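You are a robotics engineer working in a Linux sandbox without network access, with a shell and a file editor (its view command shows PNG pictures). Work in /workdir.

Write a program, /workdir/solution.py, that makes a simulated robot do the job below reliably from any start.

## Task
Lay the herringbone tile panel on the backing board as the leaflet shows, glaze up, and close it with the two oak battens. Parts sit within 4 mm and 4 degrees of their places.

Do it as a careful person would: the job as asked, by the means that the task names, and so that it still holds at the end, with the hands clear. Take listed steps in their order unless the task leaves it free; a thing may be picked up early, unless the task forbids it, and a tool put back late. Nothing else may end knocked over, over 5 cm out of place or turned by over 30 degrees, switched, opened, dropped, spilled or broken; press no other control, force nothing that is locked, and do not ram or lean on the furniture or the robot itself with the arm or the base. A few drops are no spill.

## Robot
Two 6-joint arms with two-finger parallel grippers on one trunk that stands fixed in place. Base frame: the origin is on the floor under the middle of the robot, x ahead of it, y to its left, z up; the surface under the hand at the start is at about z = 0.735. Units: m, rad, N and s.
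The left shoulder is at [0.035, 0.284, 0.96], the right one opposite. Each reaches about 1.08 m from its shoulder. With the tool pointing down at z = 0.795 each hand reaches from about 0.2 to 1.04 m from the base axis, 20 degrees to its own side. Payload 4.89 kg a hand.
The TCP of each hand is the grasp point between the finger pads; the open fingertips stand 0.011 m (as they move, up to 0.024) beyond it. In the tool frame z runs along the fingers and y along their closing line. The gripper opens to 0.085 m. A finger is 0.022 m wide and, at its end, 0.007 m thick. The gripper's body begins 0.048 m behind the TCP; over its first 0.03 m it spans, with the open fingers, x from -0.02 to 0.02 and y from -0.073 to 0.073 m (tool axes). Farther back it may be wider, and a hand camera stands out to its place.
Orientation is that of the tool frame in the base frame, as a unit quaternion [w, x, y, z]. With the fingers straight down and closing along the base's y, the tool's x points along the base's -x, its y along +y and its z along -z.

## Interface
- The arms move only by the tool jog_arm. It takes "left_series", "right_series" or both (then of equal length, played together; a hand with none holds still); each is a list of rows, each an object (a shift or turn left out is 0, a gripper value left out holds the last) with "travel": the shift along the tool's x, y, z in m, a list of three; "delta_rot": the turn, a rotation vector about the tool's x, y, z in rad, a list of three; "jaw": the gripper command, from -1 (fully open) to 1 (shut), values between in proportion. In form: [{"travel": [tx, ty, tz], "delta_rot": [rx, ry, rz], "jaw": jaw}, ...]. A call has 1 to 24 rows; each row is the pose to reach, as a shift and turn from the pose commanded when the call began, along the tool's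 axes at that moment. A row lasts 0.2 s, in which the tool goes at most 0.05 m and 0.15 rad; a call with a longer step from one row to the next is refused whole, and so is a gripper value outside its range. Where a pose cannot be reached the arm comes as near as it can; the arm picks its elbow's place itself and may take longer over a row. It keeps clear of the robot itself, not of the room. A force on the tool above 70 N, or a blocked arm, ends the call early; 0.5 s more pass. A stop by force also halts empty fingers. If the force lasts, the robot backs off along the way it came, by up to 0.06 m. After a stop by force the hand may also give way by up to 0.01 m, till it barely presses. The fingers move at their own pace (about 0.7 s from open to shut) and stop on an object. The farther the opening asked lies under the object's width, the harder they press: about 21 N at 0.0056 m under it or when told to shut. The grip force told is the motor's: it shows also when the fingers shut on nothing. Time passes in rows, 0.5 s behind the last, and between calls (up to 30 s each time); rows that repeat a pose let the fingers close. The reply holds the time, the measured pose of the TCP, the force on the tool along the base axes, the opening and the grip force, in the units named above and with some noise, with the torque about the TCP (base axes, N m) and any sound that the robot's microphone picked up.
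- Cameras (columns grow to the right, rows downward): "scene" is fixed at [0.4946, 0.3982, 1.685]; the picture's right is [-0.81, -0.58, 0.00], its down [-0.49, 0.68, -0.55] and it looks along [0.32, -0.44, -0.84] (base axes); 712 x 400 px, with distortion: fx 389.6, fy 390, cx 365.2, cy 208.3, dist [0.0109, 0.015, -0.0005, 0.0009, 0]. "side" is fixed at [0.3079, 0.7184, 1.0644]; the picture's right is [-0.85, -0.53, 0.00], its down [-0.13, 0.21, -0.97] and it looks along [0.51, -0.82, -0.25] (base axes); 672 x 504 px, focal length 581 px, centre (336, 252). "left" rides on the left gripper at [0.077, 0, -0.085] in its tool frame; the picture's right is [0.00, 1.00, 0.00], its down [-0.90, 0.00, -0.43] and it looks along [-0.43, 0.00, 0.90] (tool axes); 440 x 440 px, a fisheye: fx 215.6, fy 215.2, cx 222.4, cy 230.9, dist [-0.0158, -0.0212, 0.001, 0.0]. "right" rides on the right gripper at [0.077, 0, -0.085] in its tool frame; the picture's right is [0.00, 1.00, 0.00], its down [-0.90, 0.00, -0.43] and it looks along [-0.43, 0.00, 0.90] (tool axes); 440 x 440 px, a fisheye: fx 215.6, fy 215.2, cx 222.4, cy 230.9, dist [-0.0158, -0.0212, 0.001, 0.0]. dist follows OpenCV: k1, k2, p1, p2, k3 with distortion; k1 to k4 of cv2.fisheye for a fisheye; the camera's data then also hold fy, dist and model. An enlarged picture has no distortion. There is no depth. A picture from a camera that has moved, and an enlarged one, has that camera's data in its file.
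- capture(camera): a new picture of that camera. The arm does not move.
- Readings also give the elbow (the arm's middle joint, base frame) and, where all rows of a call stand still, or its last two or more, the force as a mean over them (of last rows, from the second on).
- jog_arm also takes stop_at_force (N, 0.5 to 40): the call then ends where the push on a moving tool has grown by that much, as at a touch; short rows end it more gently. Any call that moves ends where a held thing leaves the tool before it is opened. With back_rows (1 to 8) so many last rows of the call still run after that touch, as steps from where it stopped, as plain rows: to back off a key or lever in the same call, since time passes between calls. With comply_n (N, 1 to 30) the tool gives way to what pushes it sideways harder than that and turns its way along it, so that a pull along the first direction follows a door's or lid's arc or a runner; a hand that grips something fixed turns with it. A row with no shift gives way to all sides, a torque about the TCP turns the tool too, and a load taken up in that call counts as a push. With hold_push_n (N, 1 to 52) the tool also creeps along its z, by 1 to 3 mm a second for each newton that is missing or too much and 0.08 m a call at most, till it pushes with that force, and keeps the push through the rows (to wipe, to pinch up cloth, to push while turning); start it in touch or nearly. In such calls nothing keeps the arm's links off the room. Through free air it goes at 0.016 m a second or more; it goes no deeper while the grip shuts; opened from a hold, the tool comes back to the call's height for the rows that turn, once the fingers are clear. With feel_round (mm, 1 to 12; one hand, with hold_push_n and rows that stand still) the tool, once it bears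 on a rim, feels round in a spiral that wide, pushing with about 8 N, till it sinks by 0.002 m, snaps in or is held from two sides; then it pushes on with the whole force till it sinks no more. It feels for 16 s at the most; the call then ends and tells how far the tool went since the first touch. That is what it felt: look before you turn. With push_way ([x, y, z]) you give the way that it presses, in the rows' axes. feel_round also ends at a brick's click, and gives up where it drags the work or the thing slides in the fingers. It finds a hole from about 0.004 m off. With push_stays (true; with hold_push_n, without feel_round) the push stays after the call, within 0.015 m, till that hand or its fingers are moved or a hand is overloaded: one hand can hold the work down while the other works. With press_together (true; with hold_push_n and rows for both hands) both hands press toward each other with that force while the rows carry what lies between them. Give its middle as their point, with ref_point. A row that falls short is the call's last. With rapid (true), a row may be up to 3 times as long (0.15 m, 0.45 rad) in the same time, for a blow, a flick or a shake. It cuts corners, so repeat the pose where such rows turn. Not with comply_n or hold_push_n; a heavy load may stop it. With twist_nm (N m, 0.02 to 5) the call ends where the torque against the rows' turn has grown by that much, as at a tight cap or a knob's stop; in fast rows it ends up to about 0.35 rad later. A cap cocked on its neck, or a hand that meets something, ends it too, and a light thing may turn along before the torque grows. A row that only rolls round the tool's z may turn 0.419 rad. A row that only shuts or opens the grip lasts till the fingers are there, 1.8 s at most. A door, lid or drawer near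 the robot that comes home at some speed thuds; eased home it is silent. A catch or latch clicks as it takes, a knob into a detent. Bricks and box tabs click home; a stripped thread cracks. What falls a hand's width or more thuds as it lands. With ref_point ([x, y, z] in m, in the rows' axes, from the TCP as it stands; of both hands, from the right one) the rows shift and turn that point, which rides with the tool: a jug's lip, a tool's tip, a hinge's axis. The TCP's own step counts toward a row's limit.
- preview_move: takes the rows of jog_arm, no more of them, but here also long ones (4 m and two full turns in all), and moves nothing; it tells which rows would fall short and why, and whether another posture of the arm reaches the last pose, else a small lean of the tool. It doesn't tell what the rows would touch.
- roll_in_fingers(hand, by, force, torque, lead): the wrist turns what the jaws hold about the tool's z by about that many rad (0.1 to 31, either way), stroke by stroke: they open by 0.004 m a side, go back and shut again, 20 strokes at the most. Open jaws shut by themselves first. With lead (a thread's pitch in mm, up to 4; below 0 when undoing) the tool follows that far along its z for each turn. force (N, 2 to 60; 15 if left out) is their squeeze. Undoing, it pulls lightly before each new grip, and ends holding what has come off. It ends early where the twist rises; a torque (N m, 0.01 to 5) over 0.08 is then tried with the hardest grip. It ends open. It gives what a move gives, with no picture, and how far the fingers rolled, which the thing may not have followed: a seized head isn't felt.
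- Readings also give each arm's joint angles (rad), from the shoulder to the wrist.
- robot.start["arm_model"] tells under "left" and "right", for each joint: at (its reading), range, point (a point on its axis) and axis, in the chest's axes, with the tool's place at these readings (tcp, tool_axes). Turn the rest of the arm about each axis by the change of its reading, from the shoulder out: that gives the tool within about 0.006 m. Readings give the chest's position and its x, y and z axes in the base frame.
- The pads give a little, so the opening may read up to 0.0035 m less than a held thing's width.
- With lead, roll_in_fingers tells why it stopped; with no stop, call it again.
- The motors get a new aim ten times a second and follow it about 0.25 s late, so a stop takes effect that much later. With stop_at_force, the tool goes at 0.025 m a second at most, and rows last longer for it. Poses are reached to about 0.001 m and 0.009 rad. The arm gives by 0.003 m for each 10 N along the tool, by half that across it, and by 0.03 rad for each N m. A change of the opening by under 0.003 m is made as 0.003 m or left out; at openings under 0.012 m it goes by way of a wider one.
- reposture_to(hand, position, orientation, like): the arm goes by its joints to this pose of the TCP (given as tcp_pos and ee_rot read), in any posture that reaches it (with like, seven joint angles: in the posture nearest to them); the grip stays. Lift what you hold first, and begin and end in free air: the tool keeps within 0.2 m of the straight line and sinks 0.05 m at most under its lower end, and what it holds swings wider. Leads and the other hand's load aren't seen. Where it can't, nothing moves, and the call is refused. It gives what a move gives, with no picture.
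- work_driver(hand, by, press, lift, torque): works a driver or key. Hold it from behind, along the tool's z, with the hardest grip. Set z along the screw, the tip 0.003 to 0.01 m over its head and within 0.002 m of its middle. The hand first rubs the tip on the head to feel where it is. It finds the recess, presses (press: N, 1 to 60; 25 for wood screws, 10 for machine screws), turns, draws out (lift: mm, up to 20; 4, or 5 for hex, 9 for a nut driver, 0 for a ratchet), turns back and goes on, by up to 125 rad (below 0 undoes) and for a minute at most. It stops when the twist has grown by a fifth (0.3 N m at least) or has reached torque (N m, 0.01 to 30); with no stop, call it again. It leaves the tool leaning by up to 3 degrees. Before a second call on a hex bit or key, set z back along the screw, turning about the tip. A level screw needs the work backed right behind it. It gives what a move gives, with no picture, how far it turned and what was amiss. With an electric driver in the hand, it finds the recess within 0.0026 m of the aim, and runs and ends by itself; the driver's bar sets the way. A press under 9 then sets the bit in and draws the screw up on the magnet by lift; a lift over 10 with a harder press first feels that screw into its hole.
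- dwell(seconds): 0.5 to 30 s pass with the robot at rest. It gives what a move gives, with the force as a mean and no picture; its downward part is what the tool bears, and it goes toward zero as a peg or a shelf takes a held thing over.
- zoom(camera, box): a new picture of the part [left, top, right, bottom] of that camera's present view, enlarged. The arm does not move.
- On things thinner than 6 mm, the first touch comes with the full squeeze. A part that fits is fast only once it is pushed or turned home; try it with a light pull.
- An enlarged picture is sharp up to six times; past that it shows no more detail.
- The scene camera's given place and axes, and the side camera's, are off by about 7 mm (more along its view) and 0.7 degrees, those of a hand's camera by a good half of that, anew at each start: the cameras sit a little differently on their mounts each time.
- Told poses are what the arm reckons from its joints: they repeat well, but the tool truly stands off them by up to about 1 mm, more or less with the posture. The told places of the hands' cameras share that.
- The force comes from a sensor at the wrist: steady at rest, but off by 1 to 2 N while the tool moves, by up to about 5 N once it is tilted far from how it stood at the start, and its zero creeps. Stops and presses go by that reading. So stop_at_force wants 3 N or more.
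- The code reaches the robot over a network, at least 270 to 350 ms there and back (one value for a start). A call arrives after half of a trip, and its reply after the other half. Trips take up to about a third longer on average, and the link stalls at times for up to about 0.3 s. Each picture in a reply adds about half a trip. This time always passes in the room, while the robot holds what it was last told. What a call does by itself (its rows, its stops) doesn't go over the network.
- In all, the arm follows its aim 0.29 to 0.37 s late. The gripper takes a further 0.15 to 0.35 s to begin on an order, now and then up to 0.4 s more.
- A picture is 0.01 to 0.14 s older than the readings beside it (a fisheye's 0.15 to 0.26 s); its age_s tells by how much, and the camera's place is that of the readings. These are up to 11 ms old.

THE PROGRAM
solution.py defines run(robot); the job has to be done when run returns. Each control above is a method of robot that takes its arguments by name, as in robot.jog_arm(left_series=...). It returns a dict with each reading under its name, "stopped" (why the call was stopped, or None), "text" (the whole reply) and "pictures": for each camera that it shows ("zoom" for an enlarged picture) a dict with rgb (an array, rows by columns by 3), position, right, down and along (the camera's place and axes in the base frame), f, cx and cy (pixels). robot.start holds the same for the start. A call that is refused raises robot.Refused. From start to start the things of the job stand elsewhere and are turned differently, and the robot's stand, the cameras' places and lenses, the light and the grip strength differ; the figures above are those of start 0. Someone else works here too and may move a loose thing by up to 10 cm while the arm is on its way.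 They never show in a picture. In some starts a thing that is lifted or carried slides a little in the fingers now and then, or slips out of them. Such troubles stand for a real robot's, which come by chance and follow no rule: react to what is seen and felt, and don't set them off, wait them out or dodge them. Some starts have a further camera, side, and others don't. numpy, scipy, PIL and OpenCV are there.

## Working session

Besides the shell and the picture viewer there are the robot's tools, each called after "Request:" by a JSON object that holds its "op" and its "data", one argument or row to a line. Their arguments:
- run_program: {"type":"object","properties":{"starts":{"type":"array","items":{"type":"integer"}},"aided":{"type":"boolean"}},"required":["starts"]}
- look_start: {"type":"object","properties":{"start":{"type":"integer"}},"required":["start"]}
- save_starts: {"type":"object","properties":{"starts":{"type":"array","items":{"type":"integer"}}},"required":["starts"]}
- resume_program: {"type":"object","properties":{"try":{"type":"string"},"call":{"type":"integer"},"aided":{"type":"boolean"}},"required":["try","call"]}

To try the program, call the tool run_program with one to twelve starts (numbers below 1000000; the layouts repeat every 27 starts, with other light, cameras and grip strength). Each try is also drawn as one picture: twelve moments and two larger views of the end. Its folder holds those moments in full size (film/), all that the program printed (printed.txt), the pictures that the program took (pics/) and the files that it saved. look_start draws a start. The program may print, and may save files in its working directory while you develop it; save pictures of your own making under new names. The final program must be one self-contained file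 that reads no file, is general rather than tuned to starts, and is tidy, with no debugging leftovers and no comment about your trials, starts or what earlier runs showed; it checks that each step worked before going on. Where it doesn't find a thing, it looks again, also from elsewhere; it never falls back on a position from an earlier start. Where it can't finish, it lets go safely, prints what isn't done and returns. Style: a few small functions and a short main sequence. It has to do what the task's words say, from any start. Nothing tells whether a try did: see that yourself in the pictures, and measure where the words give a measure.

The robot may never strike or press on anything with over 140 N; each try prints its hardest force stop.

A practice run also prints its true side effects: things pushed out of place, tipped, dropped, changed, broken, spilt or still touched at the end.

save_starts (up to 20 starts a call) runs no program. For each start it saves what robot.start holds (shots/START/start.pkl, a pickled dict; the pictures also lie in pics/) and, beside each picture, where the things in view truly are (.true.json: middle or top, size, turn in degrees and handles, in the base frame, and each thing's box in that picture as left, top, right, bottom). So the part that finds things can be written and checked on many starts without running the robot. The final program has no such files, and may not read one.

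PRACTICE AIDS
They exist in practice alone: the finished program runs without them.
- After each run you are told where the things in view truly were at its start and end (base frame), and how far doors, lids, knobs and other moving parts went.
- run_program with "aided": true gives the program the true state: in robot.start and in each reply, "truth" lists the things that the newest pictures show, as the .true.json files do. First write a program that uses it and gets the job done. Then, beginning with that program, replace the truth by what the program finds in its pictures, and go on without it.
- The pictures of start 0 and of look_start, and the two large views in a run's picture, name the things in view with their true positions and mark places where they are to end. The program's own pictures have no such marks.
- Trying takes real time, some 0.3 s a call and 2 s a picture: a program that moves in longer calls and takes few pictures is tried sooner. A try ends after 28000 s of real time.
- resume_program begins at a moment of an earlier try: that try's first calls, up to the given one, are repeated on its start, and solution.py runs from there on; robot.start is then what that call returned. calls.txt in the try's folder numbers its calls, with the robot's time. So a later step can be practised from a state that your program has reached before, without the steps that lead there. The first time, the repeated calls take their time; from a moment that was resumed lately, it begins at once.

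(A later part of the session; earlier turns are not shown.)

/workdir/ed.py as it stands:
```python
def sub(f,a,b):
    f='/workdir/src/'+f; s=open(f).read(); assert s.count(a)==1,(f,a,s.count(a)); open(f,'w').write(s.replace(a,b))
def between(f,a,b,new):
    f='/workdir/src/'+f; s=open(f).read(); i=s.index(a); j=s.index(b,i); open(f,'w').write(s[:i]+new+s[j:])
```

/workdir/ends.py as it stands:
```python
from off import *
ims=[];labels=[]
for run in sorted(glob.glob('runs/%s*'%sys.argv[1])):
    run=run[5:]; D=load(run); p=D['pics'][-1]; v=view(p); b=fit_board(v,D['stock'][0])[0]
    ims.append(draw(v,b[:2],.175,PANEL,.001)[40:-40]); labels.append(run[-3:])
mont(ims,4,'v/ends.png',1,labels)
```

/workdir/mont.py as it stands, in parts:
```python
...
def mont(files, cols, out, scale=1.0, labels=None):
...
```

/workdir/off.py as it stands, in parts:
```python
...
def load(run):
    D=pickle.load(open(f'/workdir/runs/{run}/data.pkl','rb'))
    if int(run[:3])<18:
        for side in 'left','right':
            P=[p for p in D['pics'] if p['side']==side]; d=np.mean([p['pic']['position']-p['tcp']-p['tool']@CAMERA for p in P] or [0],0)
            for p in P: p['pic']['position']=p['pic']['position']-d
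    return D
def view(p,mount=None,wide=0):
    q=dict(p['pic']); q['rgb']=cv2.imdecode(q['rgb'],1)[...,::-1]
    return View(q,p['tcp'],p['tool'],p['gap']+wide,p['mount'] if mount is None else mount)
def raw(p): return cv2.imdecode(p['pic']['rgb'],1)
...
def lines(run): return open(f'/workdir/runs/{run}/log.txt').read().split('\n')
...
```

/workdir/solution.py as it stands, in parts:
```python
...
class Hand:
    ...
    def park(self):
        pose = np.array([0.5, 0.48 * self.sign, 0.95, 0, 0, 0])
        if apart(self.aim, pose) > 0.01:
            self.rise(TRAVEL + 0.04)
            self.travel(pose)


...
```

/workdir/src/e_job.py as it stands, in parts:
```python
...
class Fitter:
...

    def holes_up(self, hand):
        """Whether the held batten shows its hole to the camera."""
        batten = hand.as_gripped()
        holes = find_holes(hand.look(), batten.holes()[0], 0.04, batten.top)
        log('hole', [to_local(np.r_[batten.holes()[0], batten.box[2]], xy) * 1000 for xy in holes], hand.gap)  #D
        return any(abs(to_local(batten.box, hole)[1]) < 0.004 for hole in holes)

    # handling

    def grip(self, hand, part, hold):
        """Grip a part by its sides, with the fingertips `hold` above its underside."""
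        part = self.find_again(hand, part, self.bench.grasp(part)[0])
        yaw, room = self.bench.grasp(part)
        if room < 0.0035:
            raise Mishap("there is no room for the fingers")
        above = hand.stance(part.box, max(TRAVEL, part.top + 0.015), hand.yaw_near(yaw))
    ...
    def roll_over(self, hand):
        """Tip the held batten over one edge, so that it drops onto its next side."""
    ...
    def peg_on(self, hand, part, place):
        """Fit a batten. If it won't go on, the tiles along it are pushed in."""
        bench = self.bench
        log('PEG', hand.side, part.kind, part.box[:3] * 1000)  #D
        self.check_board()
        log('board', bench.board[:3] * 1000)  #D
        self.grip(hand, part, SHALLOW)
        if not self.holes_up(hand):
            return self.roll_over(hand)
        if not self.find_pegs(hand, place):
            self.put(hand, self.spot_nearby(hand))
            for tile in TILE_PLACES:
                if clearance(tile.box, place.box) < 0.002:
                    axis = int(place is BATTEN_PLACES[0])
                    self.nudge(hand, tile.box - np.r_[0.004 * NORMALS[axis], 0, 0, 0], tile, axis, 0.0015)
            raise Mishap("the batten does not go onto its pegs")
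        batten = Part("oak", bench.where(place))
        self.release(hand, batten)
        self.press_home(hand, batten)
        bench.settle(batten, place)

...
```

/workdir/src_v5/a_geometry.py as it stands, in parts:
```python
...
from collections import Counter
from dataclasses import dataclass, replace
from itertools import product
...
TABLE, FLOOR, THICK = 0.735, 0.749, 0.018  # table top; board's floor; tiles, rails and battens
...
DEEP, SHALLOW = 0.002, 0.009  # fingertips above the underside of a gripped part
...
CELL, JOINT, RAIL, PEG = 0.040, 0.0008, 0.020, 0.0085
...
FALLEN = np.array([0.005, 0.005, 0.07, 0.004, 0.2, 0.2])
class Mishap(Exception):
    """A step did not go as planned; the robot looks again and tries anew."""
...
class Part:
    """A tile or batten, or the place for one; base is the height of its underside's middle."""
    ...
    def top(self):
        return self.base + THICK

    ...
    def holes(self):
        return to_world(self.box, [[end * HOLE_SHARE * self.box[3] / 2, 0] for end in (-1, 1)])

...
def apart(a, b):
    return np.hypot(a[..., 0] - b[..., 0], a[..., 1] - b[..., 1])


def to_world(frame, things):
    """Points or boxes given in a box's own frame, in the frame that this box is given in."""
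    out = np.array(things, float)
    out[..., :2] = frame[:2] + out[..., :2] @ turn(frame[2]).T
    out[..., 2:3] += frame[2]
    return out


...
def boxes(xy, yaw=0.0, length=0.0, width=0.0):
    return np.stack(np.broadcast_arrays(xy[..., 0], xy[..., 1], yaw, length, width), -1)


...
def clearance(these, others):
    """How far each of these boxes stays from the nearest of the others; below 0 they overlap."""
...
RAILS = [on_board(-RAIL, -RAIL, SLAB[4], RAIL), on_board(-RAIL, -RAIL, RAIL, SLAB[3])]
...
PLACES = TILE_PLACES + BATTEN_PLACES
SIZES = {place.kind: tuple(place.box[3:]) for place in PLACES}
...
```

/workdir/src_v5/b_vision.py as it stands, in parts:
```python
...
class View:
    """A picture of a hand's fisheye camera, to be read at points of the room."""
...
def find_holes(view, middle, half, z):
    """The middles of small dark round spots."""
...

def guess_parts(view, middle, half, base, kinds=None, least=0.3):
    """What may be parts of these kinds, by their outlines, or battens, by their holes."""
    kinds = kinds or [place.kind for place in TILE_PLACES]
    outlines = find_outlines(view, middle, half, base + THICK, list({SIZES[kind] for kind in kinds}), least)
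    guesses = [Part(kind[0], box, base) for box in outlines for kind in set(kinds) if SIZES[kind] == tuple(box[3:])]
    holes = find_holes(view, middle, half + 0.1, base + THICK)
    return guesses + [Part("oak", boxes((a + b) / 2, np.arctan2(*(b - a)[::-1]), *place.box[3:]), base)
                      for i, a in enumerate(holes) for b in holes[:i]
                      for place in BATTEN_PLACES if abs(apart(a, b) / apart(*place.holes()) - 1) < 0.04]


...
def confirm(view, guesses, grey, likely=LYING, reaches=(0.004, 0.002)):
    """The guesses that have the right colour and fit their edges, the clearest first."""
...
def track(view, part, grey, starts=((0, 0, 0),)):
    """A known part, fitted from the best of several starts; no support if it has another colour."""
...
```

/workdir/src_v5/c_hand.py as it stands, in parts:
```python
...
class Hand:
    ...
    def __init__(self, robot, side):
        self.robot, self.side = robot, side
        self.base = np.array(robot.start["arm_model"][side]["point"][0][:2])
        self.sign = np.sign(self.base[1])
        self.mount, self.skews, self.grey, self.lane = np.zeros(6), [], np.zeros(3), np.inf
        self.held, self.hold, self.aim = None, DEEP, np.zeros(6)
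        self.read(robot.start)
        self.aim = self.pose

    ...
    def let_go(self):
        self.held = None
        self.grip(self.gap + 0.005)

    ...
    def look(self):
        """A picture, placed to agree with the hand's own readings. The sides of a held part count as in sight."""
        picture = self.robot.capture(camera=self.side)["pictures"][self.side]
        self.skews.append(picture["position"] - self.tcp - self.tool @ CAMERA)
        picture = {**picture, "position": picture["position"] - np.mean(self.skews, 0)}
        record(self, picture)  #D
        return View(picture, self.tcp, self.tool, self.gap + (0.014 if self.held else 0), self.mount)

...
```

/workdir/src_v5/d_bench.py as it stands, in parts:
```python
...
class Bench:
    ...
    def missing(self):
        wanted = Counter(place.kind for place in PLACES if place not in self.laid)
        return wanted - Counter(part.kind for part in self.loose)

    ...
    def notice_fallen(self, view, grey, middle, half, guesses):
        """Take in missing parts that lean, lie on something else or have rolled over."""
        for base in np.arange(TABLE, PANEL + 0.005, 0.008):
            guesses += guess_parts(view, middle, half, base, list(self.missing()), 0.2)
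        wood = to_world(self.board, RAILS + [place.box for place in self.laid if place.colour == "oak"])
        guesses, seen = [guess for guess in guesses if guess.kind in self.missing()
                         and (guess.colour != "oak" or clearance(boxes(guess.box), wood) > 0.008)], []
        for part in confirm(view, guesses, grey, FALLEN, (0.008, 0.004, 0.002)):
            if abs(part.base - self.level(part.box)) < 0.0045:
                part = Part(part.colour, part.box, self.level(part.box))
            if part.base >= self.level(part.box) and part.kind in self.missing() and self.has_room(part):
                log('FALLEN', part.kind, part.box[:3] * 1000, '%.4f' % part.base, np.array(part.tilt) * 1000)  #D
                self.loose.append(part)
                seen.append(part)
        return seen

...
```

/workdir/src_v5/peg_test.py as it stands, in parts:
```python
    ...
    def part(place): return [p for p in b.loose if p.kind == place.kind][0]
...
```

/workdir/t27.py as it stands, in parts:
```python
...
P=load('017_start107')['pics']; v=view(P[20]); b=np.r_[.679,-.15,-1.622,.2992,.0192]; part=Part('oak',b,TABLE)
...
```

View /workdir/v/ends.png

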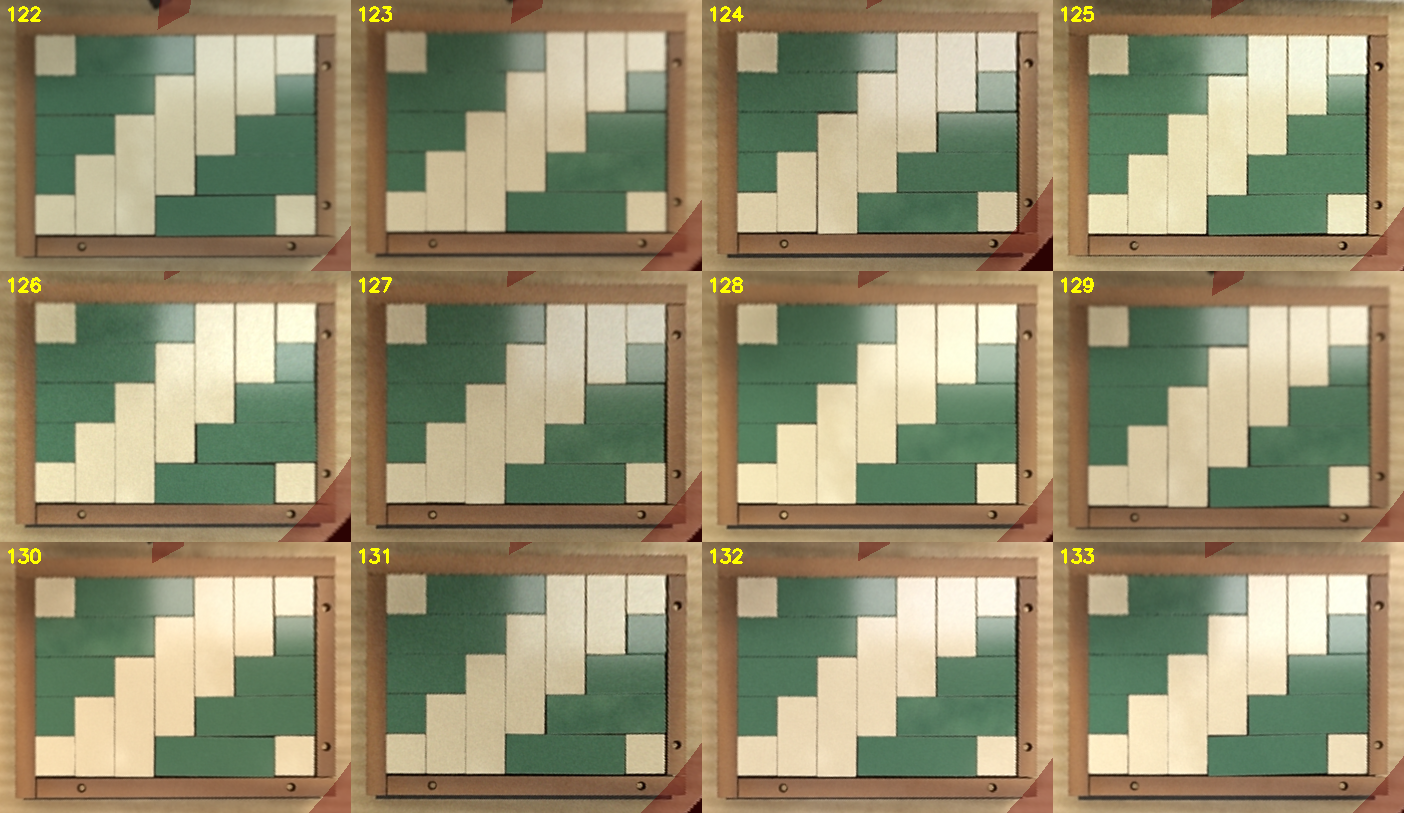

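```bash
cd /workdir; n=$(grep -n "PLACE 17" runs/019_start122/log.txt | cut -d: -f1); tail -n +$n runs/019_start122/log.txt | head -42 | cut -c1-170; echo; n=$(grep -n "PLACE 17" runs/019_start132/log.txt | cut -d: -f1); tail -n +$n runs/019_start132/log.txt | grep -v " mv " | head -90 | cut -c1-150
```

```text
1136.2 c531 PLACE 17 ('oak', 20)
1136.2 c531 PEG right ('oak', 20) [  610.4  -165.5 -1421. ]
1138.4 c532    mv r [849.4 -94.5 932.4] err [-0.3  0.7 -0.6  4.  -0.   6. ] yaw 0.00 lean 0.00 gap 0.085 0.0848 f [-0.3, -1.1, -0.7] q3 0.59 
1138.4 c533    pic 106
1138.4 c533 same_board [849.9 -94.5   2.2] [0.6 0.8 0.9 0.7]
1138.4 c533 board [849.9 -94.5   2.2]
1142.1 c534    mv r [ 611.  -165.6  862.3] err [ 0.6 -0.1 -0.7 -1.2  0.6 -8.5] yaw -1.42 lean 0.00 gap 0.085 0.0848 f [-0.3, 0.1, -0.8] q3 1.77 
1142.1 c535    pic 107
1142.1 c535 found ('oak', 20) [ 0.3 -1.8] 0.11
1145.1 c536    mv r [ 610.6 -166.9  786.9] err [-0.1  0.4 -0.1  2.7 -1.3 -1.5] yaw -1.42 lean 0.00 gap 0.0352 0.0357 f [0.0, -0.1, -0.6] q3 1.83 
1149.6 c537    mv r [ 610.3 -167.1  743.4] err [-0.3 -0.  -0.6  1.1 -0.5 -0.6] yaw -1.42 lean 0.00 gap None 0.0357 f [-0.1, -0.6, -0.6] q3 1.85 
1151.3 c538    mv r [ 610.3 -167.1  743.5] err [-0.3 -0.  -0.5  1.1 -0.5 -0.6] yaw -1.42 lean 0.00 gap 0 0.0189 f [-0.5, -0.4, -0.2] q3 1.85 
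1151.3 c539    pic 108
1151.3 c539 hole [] 0.0189
1151.3 c539 ROLL [ 710.4 -384.1 1570.8]
1154.9 c540    mv r [ 610.3 -167.2  798.8] err [-0.3 -0.1  0.4  1.1 -0.5 -0.6] yaw -1.42 lean 0.00 gap None 0.0189 f [-0.4, -0.1, -1.2] q3 1.82 
1157.0 c541    mv r [ 709.9 -384.2  798.2] err [-0.5 -0.1 -0.2  0.   4.2  1.4] yaw -1.57 lean 0.00 gap None 0.0189 f [-0.4, -0.4, -0.5] q3 1.68 
1159.3 c542    mv r [ 709.6 -384.3  798.2] err [-0.5 -0.1 -0.   0.  -2.9  5. ] yaw -1.57 lean 0.95 gap None 0.0189 f [-2.6, 1.8, -1.0] q3 2.22 
1164.8 c543    mv r [ 710.2 -384.3  748.7] err [ 0.4 -0.1  5.7 -1.6  1.   1.4] yaw -1.57 lean 0.95 gap None 0.0189 f [-2.5, 1.9, -2.6] q3 2.17 touch
1166.7 c544    mv r [ 709.8 -384.3  749.1] err [-0.4 -0.   0.4  0.  -1.5 -1.3] yaw -1.57 lean 0.95 gap 0.0239 0.0235 f [-0.7, 1.0, 0.1] q3 2.18 
1170.1 c545    mv r [ 661.2 -384.6  782.7] err [-0.3 -0.4 -1.   0.  -1.5 -1.3] yaw -1.57 lean 0.95 gap None 0.0235 f [-1.4, 1.3, -1.7] q3 2.34 
1172.4 c546    mv r [ 709.8 -383.7  883.2] err [-0.6  0.4  0.2  0.2 -5.7  0. ] yaw -1.57 lean 0.00 gap 0.085 0.0848 f [-0.4, -0.6, -0.5] q3 1.60 
1172.4 c547    pic 109
1172.4 c547 PEG right ('oak', 20) [  722.   -438.4 -1568.3]
1176.8 c548    mv r [849.  -94.8 933.3] err [-0.9 -0.3  0.3  0.  -4.  -2. ] yaw 0.00 lean 0.00 gap 0.085 0.0848 f [-0.3, -0.4, -0.4] q3 0.60 
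1176.8 c549    pic 110
1176.8 c549 same_board [849.8 -94.5   1. ] [0.5 0.9 0.9 0.6]
1176.8 c549 board [849.8 -94.5   1. ]
1181.5 c550    mv r [ 722.8 -437.6  861.7] err [ 0.8  0.8 -1.3  0.3  4.2 -1.4] yaw -1.57 lean 0.00 gap 0.085 0.0848 f [-0.6, 0.1, -0.7] q3 1.58 
1181.5 c551    pic 111
1181.5 c551 found ('oak', 20) [-0.5 -0.8] 0.11
1185.0 c552    mv r [ 721.3 -438.7  786.4] err [-0.3  0.5 -0.6 -4.4  0.  -2.8] yaw -1.56 lean 0.00 gap 0.0352 0.0353 f [0.1, -0.5, -0.5] q3 1.65 
1189.5 c553    mv r [ 721.8 -438.9  744.4] err [ 0.4  0.   0.4 -1.8  0.  -1.1] yaw -1.57 lean 0.00 gap None 0.0349 f [-0.5, -0.5, -0.3] q3 1.67 
1191.2 c554    mv r [ 721.8 -438.9  744.5] err [ 0.4  0.   0.5 -1.8  0.  -1.1] yaw -1.57 lean 0.00 gap 0 0.0189 f [-0.1, -0.9, -0.1] q3 1.67 
1191.2 c555    pic 112
1191.2 c555 hole [array([-0. , -0.4])] 0.0189
1194.9 c556    mv r [ 721.5 -438.9  799.8] err [ 0.1  0.   0.4 -1.8  0.  -1.1] yaw -1.57 lean 0.00 gap None 0.0189 f [-0.6, -0.2, -0.9] q3 1.64 
1198.2 c557    mv r [ 849.1 -244.9  799.3] err [-0.2  0.4 -0.1  3.   6.   0. ] yaw 0.00 lean 0.00 gap None 0.0189 f [0.1, -0.4, 0.0] q3 1.06 
1202.0 c558    mv r [ 849.5 -245.3  773.5] err [ 0.3 -0.3  5.5 -0.8 -3.6  2. ] yaw 0.00 lean 0.00 gap None 0.0189 f [-0.4, -0.2, 1.0] q3 1.07 touch
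1203.7 c559    mv r [ 849.6 -245.4  773.4] err [ 0.1 -0.1  5.4  0.   0.  -2. ] yaw 0.00 lean 0.00 gap None 0.0189 f [0.6, -0.6, -0.3] q3 1.07 touch
1205.8 c560    mv r [ 849.1 -245.3  798.9] err [-0.5  0.1 -0.5  0.   2.   2. ] yaw 0.00 lean 0.00 gap None 0.0189 f [-0.8, -0.9, -1.3] q3 1.06 
1206.9 c561    mv r [ 849.1 -246.8  799.6] err [-0.2 -0.   0.2  1.   2.   2. ] yaw 0.00 lean 0.00 gap None 0.0189 f [-0.6, 0.0, -1.2] q3 1.06 

1294.4 c557 PLACE 17 ('oak', 20)
1294.4 c557 PEG right ('oak', 20) [  636.7  -104.6 -1581.4]
1297.1 c559    pic 122
1297.1 c559 same_board [ 849.9 -144.    -1. ] [0.8 0.9 0.9 0.8]
1297.1 c559 board [ 849.9 -144.    -1. ]
1301.2 c561    pic 123
1301.2 c561 found ('oak', 20) [-0.1 -0.2] 0.11
1310.9 c565    pic 124
1310.9 c565 hole [array([0.2, 0. ])] 0.0189
1317.4 c567 MISHAP the part slipped out of the fingers
1320.9 c570    pic 125
1320.9 c570 same_board [ 849.6 -143.8    2.4] [0.7 0.9 0.9 0.8]
1323.2 c572    pic 126
1323.2 c572 FALLEN ('oak', 20) [  700.2  -186.6 -2631.5] 0.7569 [170.  141.1]
1323.2 c572 CARRY right ('oak', 20) [  700.2  -186.6 -2631.5] -> [ 706.5 -344.6    0. ] 0.735
1329.4 c574    pic 127
1329.4 c574 FALLEN ('oak', 20) [ 683.4 -136.6 1592.3] 0.7453 [-31.1 205.5]
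1335.6 c576    pic 128
1335.6 c576 FALLEN ('oak', 20) [ 699.5 -205.7  464.7] 0.7557 [-201.9   97.4]
1342.3 c578    pic 129
1342.3 c578 FALLEN ('oak', 20) [  698.4  -206.  -2694.2] 0.7564 [220.3 124.4]
1342.3 c578 MISHAP the part is not where it was
1349.8 c580    pic 130
1349.8 c580 same_board [ 849.5 -143.9    0.2] [0.8 0.9 0.9 0.8]
1352.3 c582    pic 131
1352.3 c582 FALLEN ('oak', 20) [  698.5  -206.  -2677. ] 0.7561 [222.6 312.2]
1352.3 c582 CARRY right ('oak', 20) [  698.5  -206.  -2677. ] -> [ 706.5 -344.6    0. ] 0.735
1358.1 c584    pic 132
1358.1 c584 FALLEN ('oak', 20) [ 683.7 -136.9 1595.8] 0.7435 [-42.8 174.2]
1363.9 c586    pic 133
1363.9 c586 FALLEN ('oak', 20) [  698.4  -206.3 -2679.1] 0.7551 [ 228.5 -158.1]
1363.9 c586 found ('oak', 20) [-0.1 -0.3] 0.14
1388.5 c594 PEG right ('oak', 20) [ 706.5 -344.6    0. ]
1391.2 c596    pic 134
1391.2 c596 same_board [ 849.7 -144.2    2.3] [1.  0.9 0.9 0.8]
1391.2 c596 board [ 849.7 -144.2    2.3]
1394.2 c598    pic 135
1394.2 c598 found ('oak', 20) [4.9 3.3] 0.11
1404.0 c602    pic 136
1404.0 c602 hole [array([-0.5,  1. ])] 0.0189
1430.0 c613 PRESSED [ 0.  -0.2]
1430.0 c613 PLACE 18 ('oak', 30)
1430.0 c613 PEG right ('oak', 30) [  685.2  -127.7 -1554.6]
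1433.6 c616    pic 137
1433.6 c616 same_board [ 849.4 -143.7    0.1] [0.8 0.9 0.9 0.1]
1433.6 c616 board [ 849.4 -143.7    0.1]
1437.7 c618    pic 138
1437.7 c618 found ('oak', 30) [0.6 0.1] 0.11
1447.4 c622    pic 139
1447.4 c622 hole [array([1.5, 0.3])] 0.0189
1473.3 c633 PRESSED [-0.2  0. ]
1479.0 c636    pic 140
1479.0 c636 INSPECT [0, 11]
1481.4 c638    pic 141
1481.4 c638 INSPECT []
```

```bash
cd /workdir; python - <<'EOF'
from off import *
D=load('019_start122'); P=D['pics']; E=load('019_start132')['pics']
mont([raw(P[0]),raw(P[107]),raw(P[108]),raw(P[112]),raw(E[126]),raw(E[127]),raw(E[128]),raw(E[133])],4,'v/a.png',1,['122 first','122 before','122 gripped','122 after roll','132 126','132 127','132 128','132 133'])
EOF
```

```text
(no output)
```

View /workdir/v/a.png

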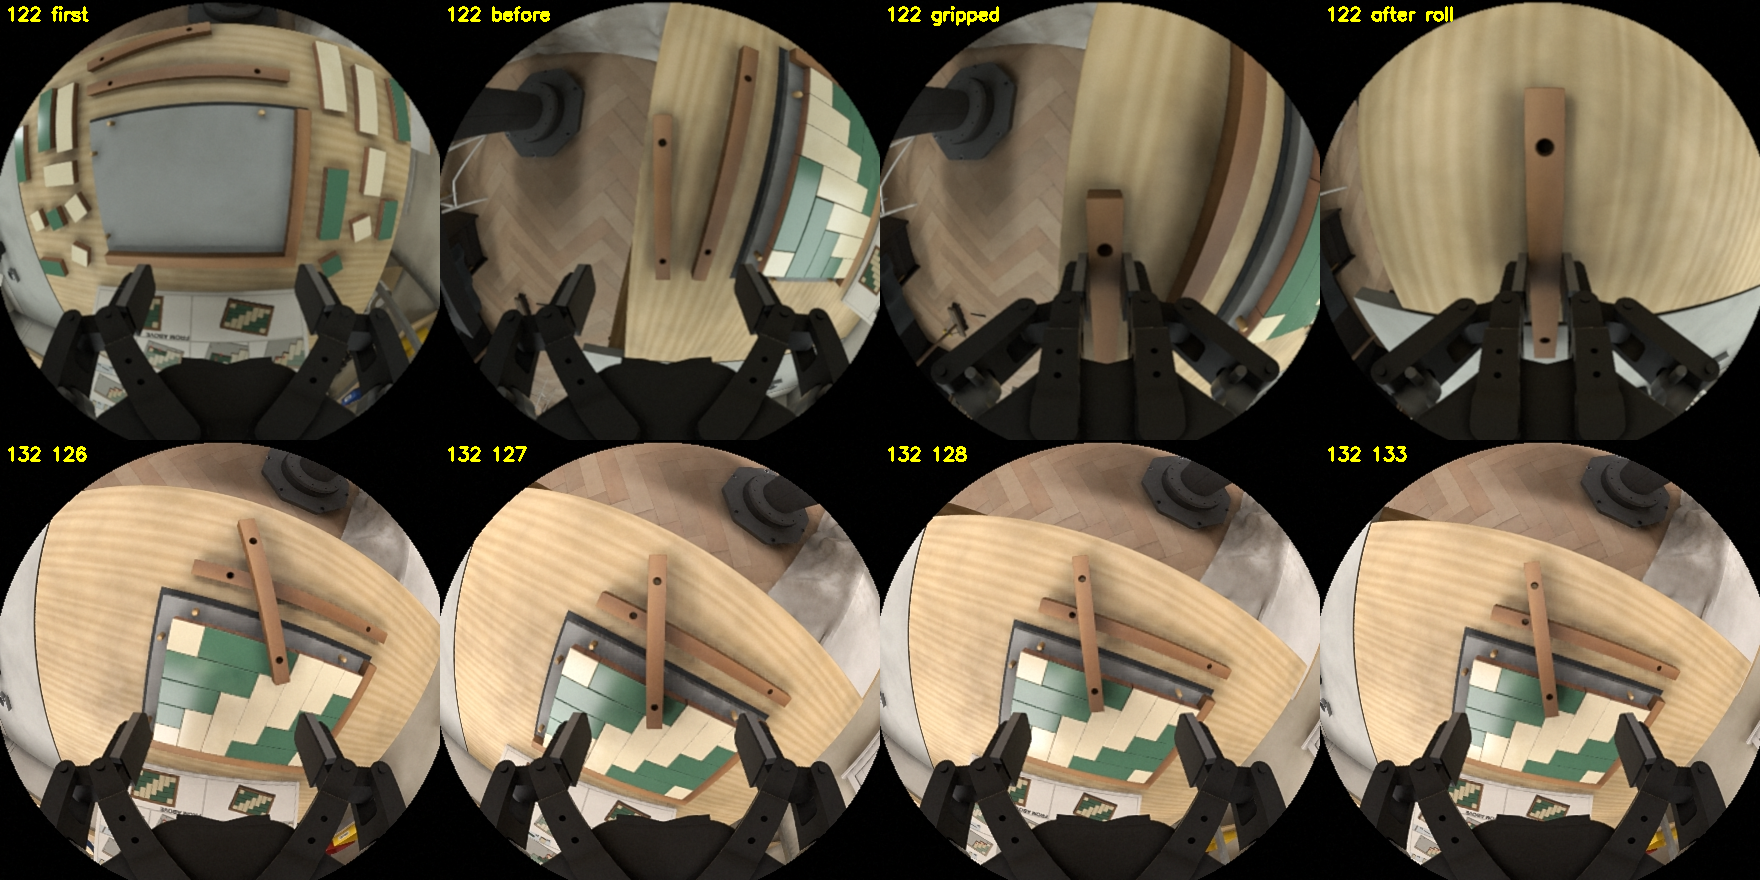

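```bash
cd /workdir; python - <<'EOF'
from ed import *
between('e_job.py','    def holes_up','    # handling','')
sub('b_vision.py','def guess_parts','''def shows_hole(view, batten):
    """Whether a picture shows a hole where the batten should have one in its top."""
    return any(apart(hole, spot) < 0.004
               for spot in batten.holes() for hole in find_holes(view, spot, 0.03, batten.top))


def guess_parts''')
sub('e_job.py','''        if not self.holes_up(hand):
            return self.roll_over(hand)
''','''        if not shows_hole(hand.view, hand.held):
            return self.roll_over(hand)
        if not shows_hole(hand.look(), hand.held):
            hand.let_go()
            raise Mishap("the batten moved before it was gripped")
''')
sub('c_hand.py','''        return View(picture, self.tcp, self.tool, self.gap + (0.014 if self.held else 0), self.mount)''','''        self.view = View(picture, self.tcp, self.tool, self.gap + (0.014 if self.held else 0), self.mount)
        return self.view''')
sub('c_hand.py','self.held, self.hold, self.aim = None, DEEP, np.zeros(6)','self.held, self.hold, self.aim, self.view = None, DEEP, np.zeros(6), None')
between('d_bench.py','        wood = to_world','        for part in confirm(view, guesses, grey, FALLEN','''        wood = [*to_world(self.board, RAILS + [place.box for place in self.laid if place.colour == "oak"]),
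                *(part.box for part in self.loose if part.colour == "oak")]
        guesses, seen = [guess for guess in guesses if guess.kind in self.missing()
                         and (guess.colour != "oak" or clearance(boxes(guess.holes()), wood).max() > 0.008)], []
''')
EOF
cat > t34.py <<'EOF'
from off import *
import re
num=lambda s:[float(x) for x in re.findall(r'-?\d+\.\d*',s)]
for run in sorted(glob.glob('runs/01[6-9]_*')):
    run=run[5:]; D=load(run); P=D['pics']; L=lines(run); out=[]; n=None
    for i,l in enumerate(L):
        if '   pic' in l: n=int(l.split()[-1])
        if ' hole ' in l and len(out)<6:
            peg=next(m for m in L[i::-1] if ' PEG ' in m or ' CARRY ' in m); b=np.array(num(peg.split('[')[1]))/1000
            size=SIZES[('oak',int(peg.split('oak')[1][3:5]))]
            v=view(P[n-1]); part,_=track(v,Part('oak',np.r_[b,size],TABLE),P[n]['grey'])
            e=lambda v:min([apart(h,s)*1000 for s in part.holes() for h in find_holes(v,s,.03,part.top)] or [99])
            out.append('%s %.1f/%.1f'%('H' if 'array' in l else '-',e(v),e(view(P[n],wide=.014))))
    print(run,*out,sep='  ',flush=True)
EOF
python t34.py
python - <<'EOF'
from off import *
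ims=[];lab=[]
for run in sorted(glob.glob('runs/01[89]_*')):
    run=run[5:]; L=lines(run); P=None
    for i,l in enumerate(L):
        if 'MISHAP the part slipped' in l:
            P=P or load(run)['pics']; pics=[]
            for m in L[i+1:]:
                if '   pic' in m: pics.append(int(m.split()[-1]))
                if any(w in m for w in('CARRY','PEG','OFF','DRAG','SEARCH')): break
            ims.append(raw(P[pics[-1]])[:340,20:-20]); lab.append(run[-3:]+' '+str(pics[-1]))
mont(ims,5,'v/a.png',.85,lab)
EOF
```

```text
Traceback (most recent call last):
  File "/workdir/t34.py", line 9, in <module>
    peg=next(m for m in L[i::-1] if ' PEG ' in m or ' CARRY ' in m); b=np.array(num(peg.split('[')[1]))/1000
StopIteration
```

View /workdir/v/a.png

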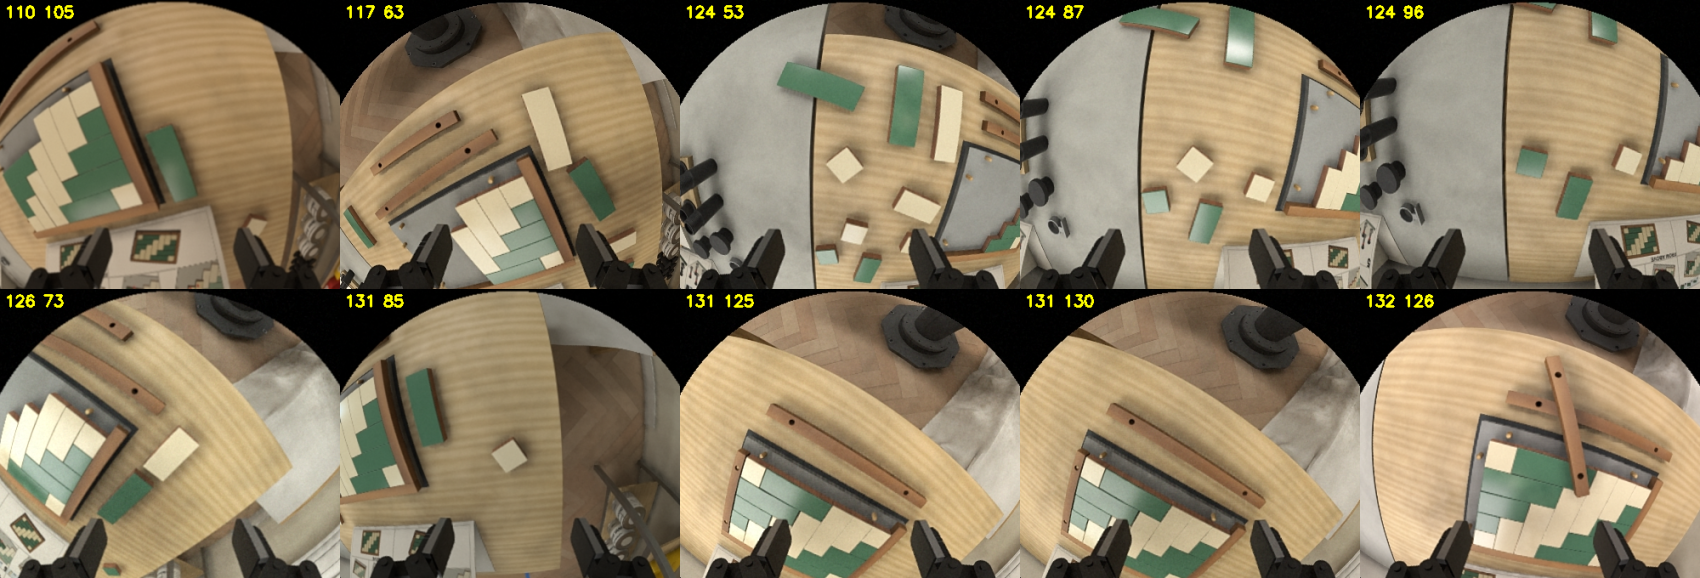

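```bash
cd /workdir; sed -i 's/01\[6-9\]/01[7-9]/' t34.py; python t34.py
```

```text
017_start107
017_start108  H 0.2/0.6  H 99.0/99.0  - 99.0/99.0  H 0.6/1.6  H 0.3/1.6
017_start109  H 0.4/0.9  H 30.3/99.0  - 99.0/99.0  H 0.7/0.8
018_start110  H 0.4/0.5  H 0.2/0.8
018_start111  H 0.4/0.6  H 0.6/1.2
018_start112  H 0.4/0.9  H 0.6/0.7
018_start113  H 0.4/1.1  H 0.2/0.6
018_start114  H 0.3/1.2  H 0.5/0.6
018_start115  H 0.1/0.6  H 0.3/0.6
018_start116  H 0.0/0.5  H 0.3/0.2
018_start117  H 0.1/0.4  H 0.2/1.3
018_start118
018_start119
018_start120  H 0.2/1.1  H 0.4/1.0
018_start121  H 0.4/0.9  H 0.7/1.2
019_start122  - 0.6/99.0  H 0.7/0.4  H 0.2/0.7
019_start123  H 0.4/0.9  H 0.1/0.7
019_start124  H 0.1/0.4  H 0.1/0.4
019_start125  H 0.2/0.1  H 0.5/1.1
019_start126  H 0.1/0.8  H 0.4/1.1
019_start127  H 0.3/0.7  H 0.5/1.1
019_start128  H 0.3/0.9  H 0.2/0.5
019_start129  H 0.2/1.0  H 0.4/0.1
019_start130  H 0.1/1.2  H 0.1/0.7
019_start131  H 0.2/1.5  H 0.4/0.6  H 0.3/0.1  H 0.4/0.6
019_start132  H 0.2/0.4  H 0.6/0.6  H 0.1/1.1
019_start133  H 0.2/1.6  H 0.0/0.4
```

```bash
cd /workdir; grep -E "PEG|ROLL|CARRY|hole|found" runs/017_start108/log.txt | cut -c1-110 | head -14; python - <<'EOF'
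from ed import *
sub('e_job.py','''            hand.let_go()
        hand.park()
''','''            hand.let_go()
        with suppress(Mishap):
            hand.park()
''')
sub('a_geometry.py','from dataclasses','from contextlib import suppress\nfrom dataclasses')
EOF
cat > final.sh <<'EOF'
cd /workdir; cat src/[a-e]_*.py | grep -v '#D$' | sed 's/PLACES\[len(fitter.bench.laid):\]/PLACES/' > solution.py; python -c "import solution"; wc -l solution.py
EOF
sh final.sh; python -m pyflakes solution.py 2>&1 | head; awk 'length>110{print FILENAME":"FNR": "length": "$0}' src/[a-e]_*.py | grep -v '#D$'
```

```text
 100.9 c44 PEG right ('oak', 30) [  693.3   -66.8 -1601.5]
 136.9 c50 found ('oak', 30) [ 0.2 -0.7] 0.11
 147.2 c54 hole [array([ 0.4, -0.4])] 0.0188
 188.0 c72 found ('oak', 20) [-0.3 -0.4] 0.11
 198.8 c76 hole [array([1.4, 0.2])] 0.0188
 198.8 c76 ROLL [ 665.   -93.2 1570.8]
 219.5 c84 PEG right ('oak', 20) [ 658.1  -92.9 1572.9]
 230.5 c88 found ('oak', 20) [0.4 0. ] 0.11
 241.0 c92 hole [] 0.0179
 241.0 c92 ROLL [ 665.   -96.1 1570.8]
 262.9 c101 PEG right ('oak', 20) [  657.    -97.  -1562.6]
 272.1 c105 found ('oak', 20) [0.  0.6] 0.11
 282.0 c109 hole [array([ 1.4, -0. ])] 0.0188
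 304.0 c119 PEG right ('oak', 20) [  656.8   -96.4 -1560.8]
1192 solution.py
python3.13: No module named pyflakes
src/b_vision.py:111: 116:     guesses = [Part(kind[0], box, base) for box in outlines for kind in set(kinds) if SIZES[kind] == tuple(box[3:])]
src/b_vision.py:137: 112:         peaks = (inner > strength[10:-12]) & (inner >= strength[12:-10]) & (inner > max(inner.max() / 2, faint))
src/c_hand.py:136: 114:         """A picture, placed to agree with the hand's own readings. The sides of a held part count as in sight."""
src/d_bench.py:33: 119:         along = 0.3 * (spots[..., 3:4] - spots[..., 4:]) * np.stack([np.cos(spots[..., 2]), np.sin(spots[..., 2])], -1)
src/d_bench.py:34: 113:         return (self.ground.find_simplex(np.array([spots[..., :2] + along, spots[..., :2] - along])) >= 0).all(0)
src/d_bench.py:67: 112:                          and (guess.colour != "oak" or clearance(boxes(guess.holes()), wood).max() > 0.008)], []
src/d_bench.py:125: 111:         """The ground for the widest spread of the fingers behind a tile's outer side, in the board's frame."""
src/d_bench.py:154: 114:         good = np.logical_and.accumulate(np.all(free, 0)) & borne & (room > 0.009) & hand.reaches(xy, spare=0.008)
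src/e_job.py:54: 117:         return [(hand.look_at(spot, back, -hand.sign * yaw), spot) for spot, (_, _, back, yaw) in zip(spots, SURVEY)]
src/e_job.py:57: 112:         """Survey a hand's side, and true up its camera: the colours by the board, the mounting by the parts."""
src/e_job.py:61: 111:             hand.grey = np.median(views[0][0].face(Part("board", self.bench.board, FLOOR - THICK), 0.04)[0], 0)
src/e_job.py:64: 112:                              for part in confirm(view, guess_parts(view, spot, 0.22, TABLE), hand.grey, likely)]
src/e_job.py:98: 114:         for back, facing in (0.11 if part.colour == "oak" else 0.08, yaw), (0.14, bearing), (0.12, bearing + 0.9):
src/e_job.py:243: 120:         end = np.r_[hand.aim[:2] + wanted - hand.pose[:2], hand.aim[2], hand.aim[3] + twist, turn(twist) @ hand.aim[4:]]
src/e_job.py:288: 128:             if attempt and 0 < sticks_out[axis] < 0.012 and self.nudge(hand, box, place, axis, 0.0015 + 0.0002 * attempt, part):
src/e_job.py:364: 120:             if abs(wrap(part.box[2] - home[2], part.period)) < 0.15 and bench.slides_home(part.box, place, part, 0.003):
src/e_job.py:370: 111:             return None if bench.drag_goal(hand, part) is None else (cost + 1.5, lambda: self.drag(hand, part))
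src/e_job.py:375: 115:                 return cost + apart(goal.box, home), lambda: self.carry(hand, part, goal, place is TILE_PLACES[-1])
src/e_job.py:376: 117:         spot = bench.free_spot(part, self.hands if part.flat else pickers[:1], lambda spots: -apart(spots, part.box))
```

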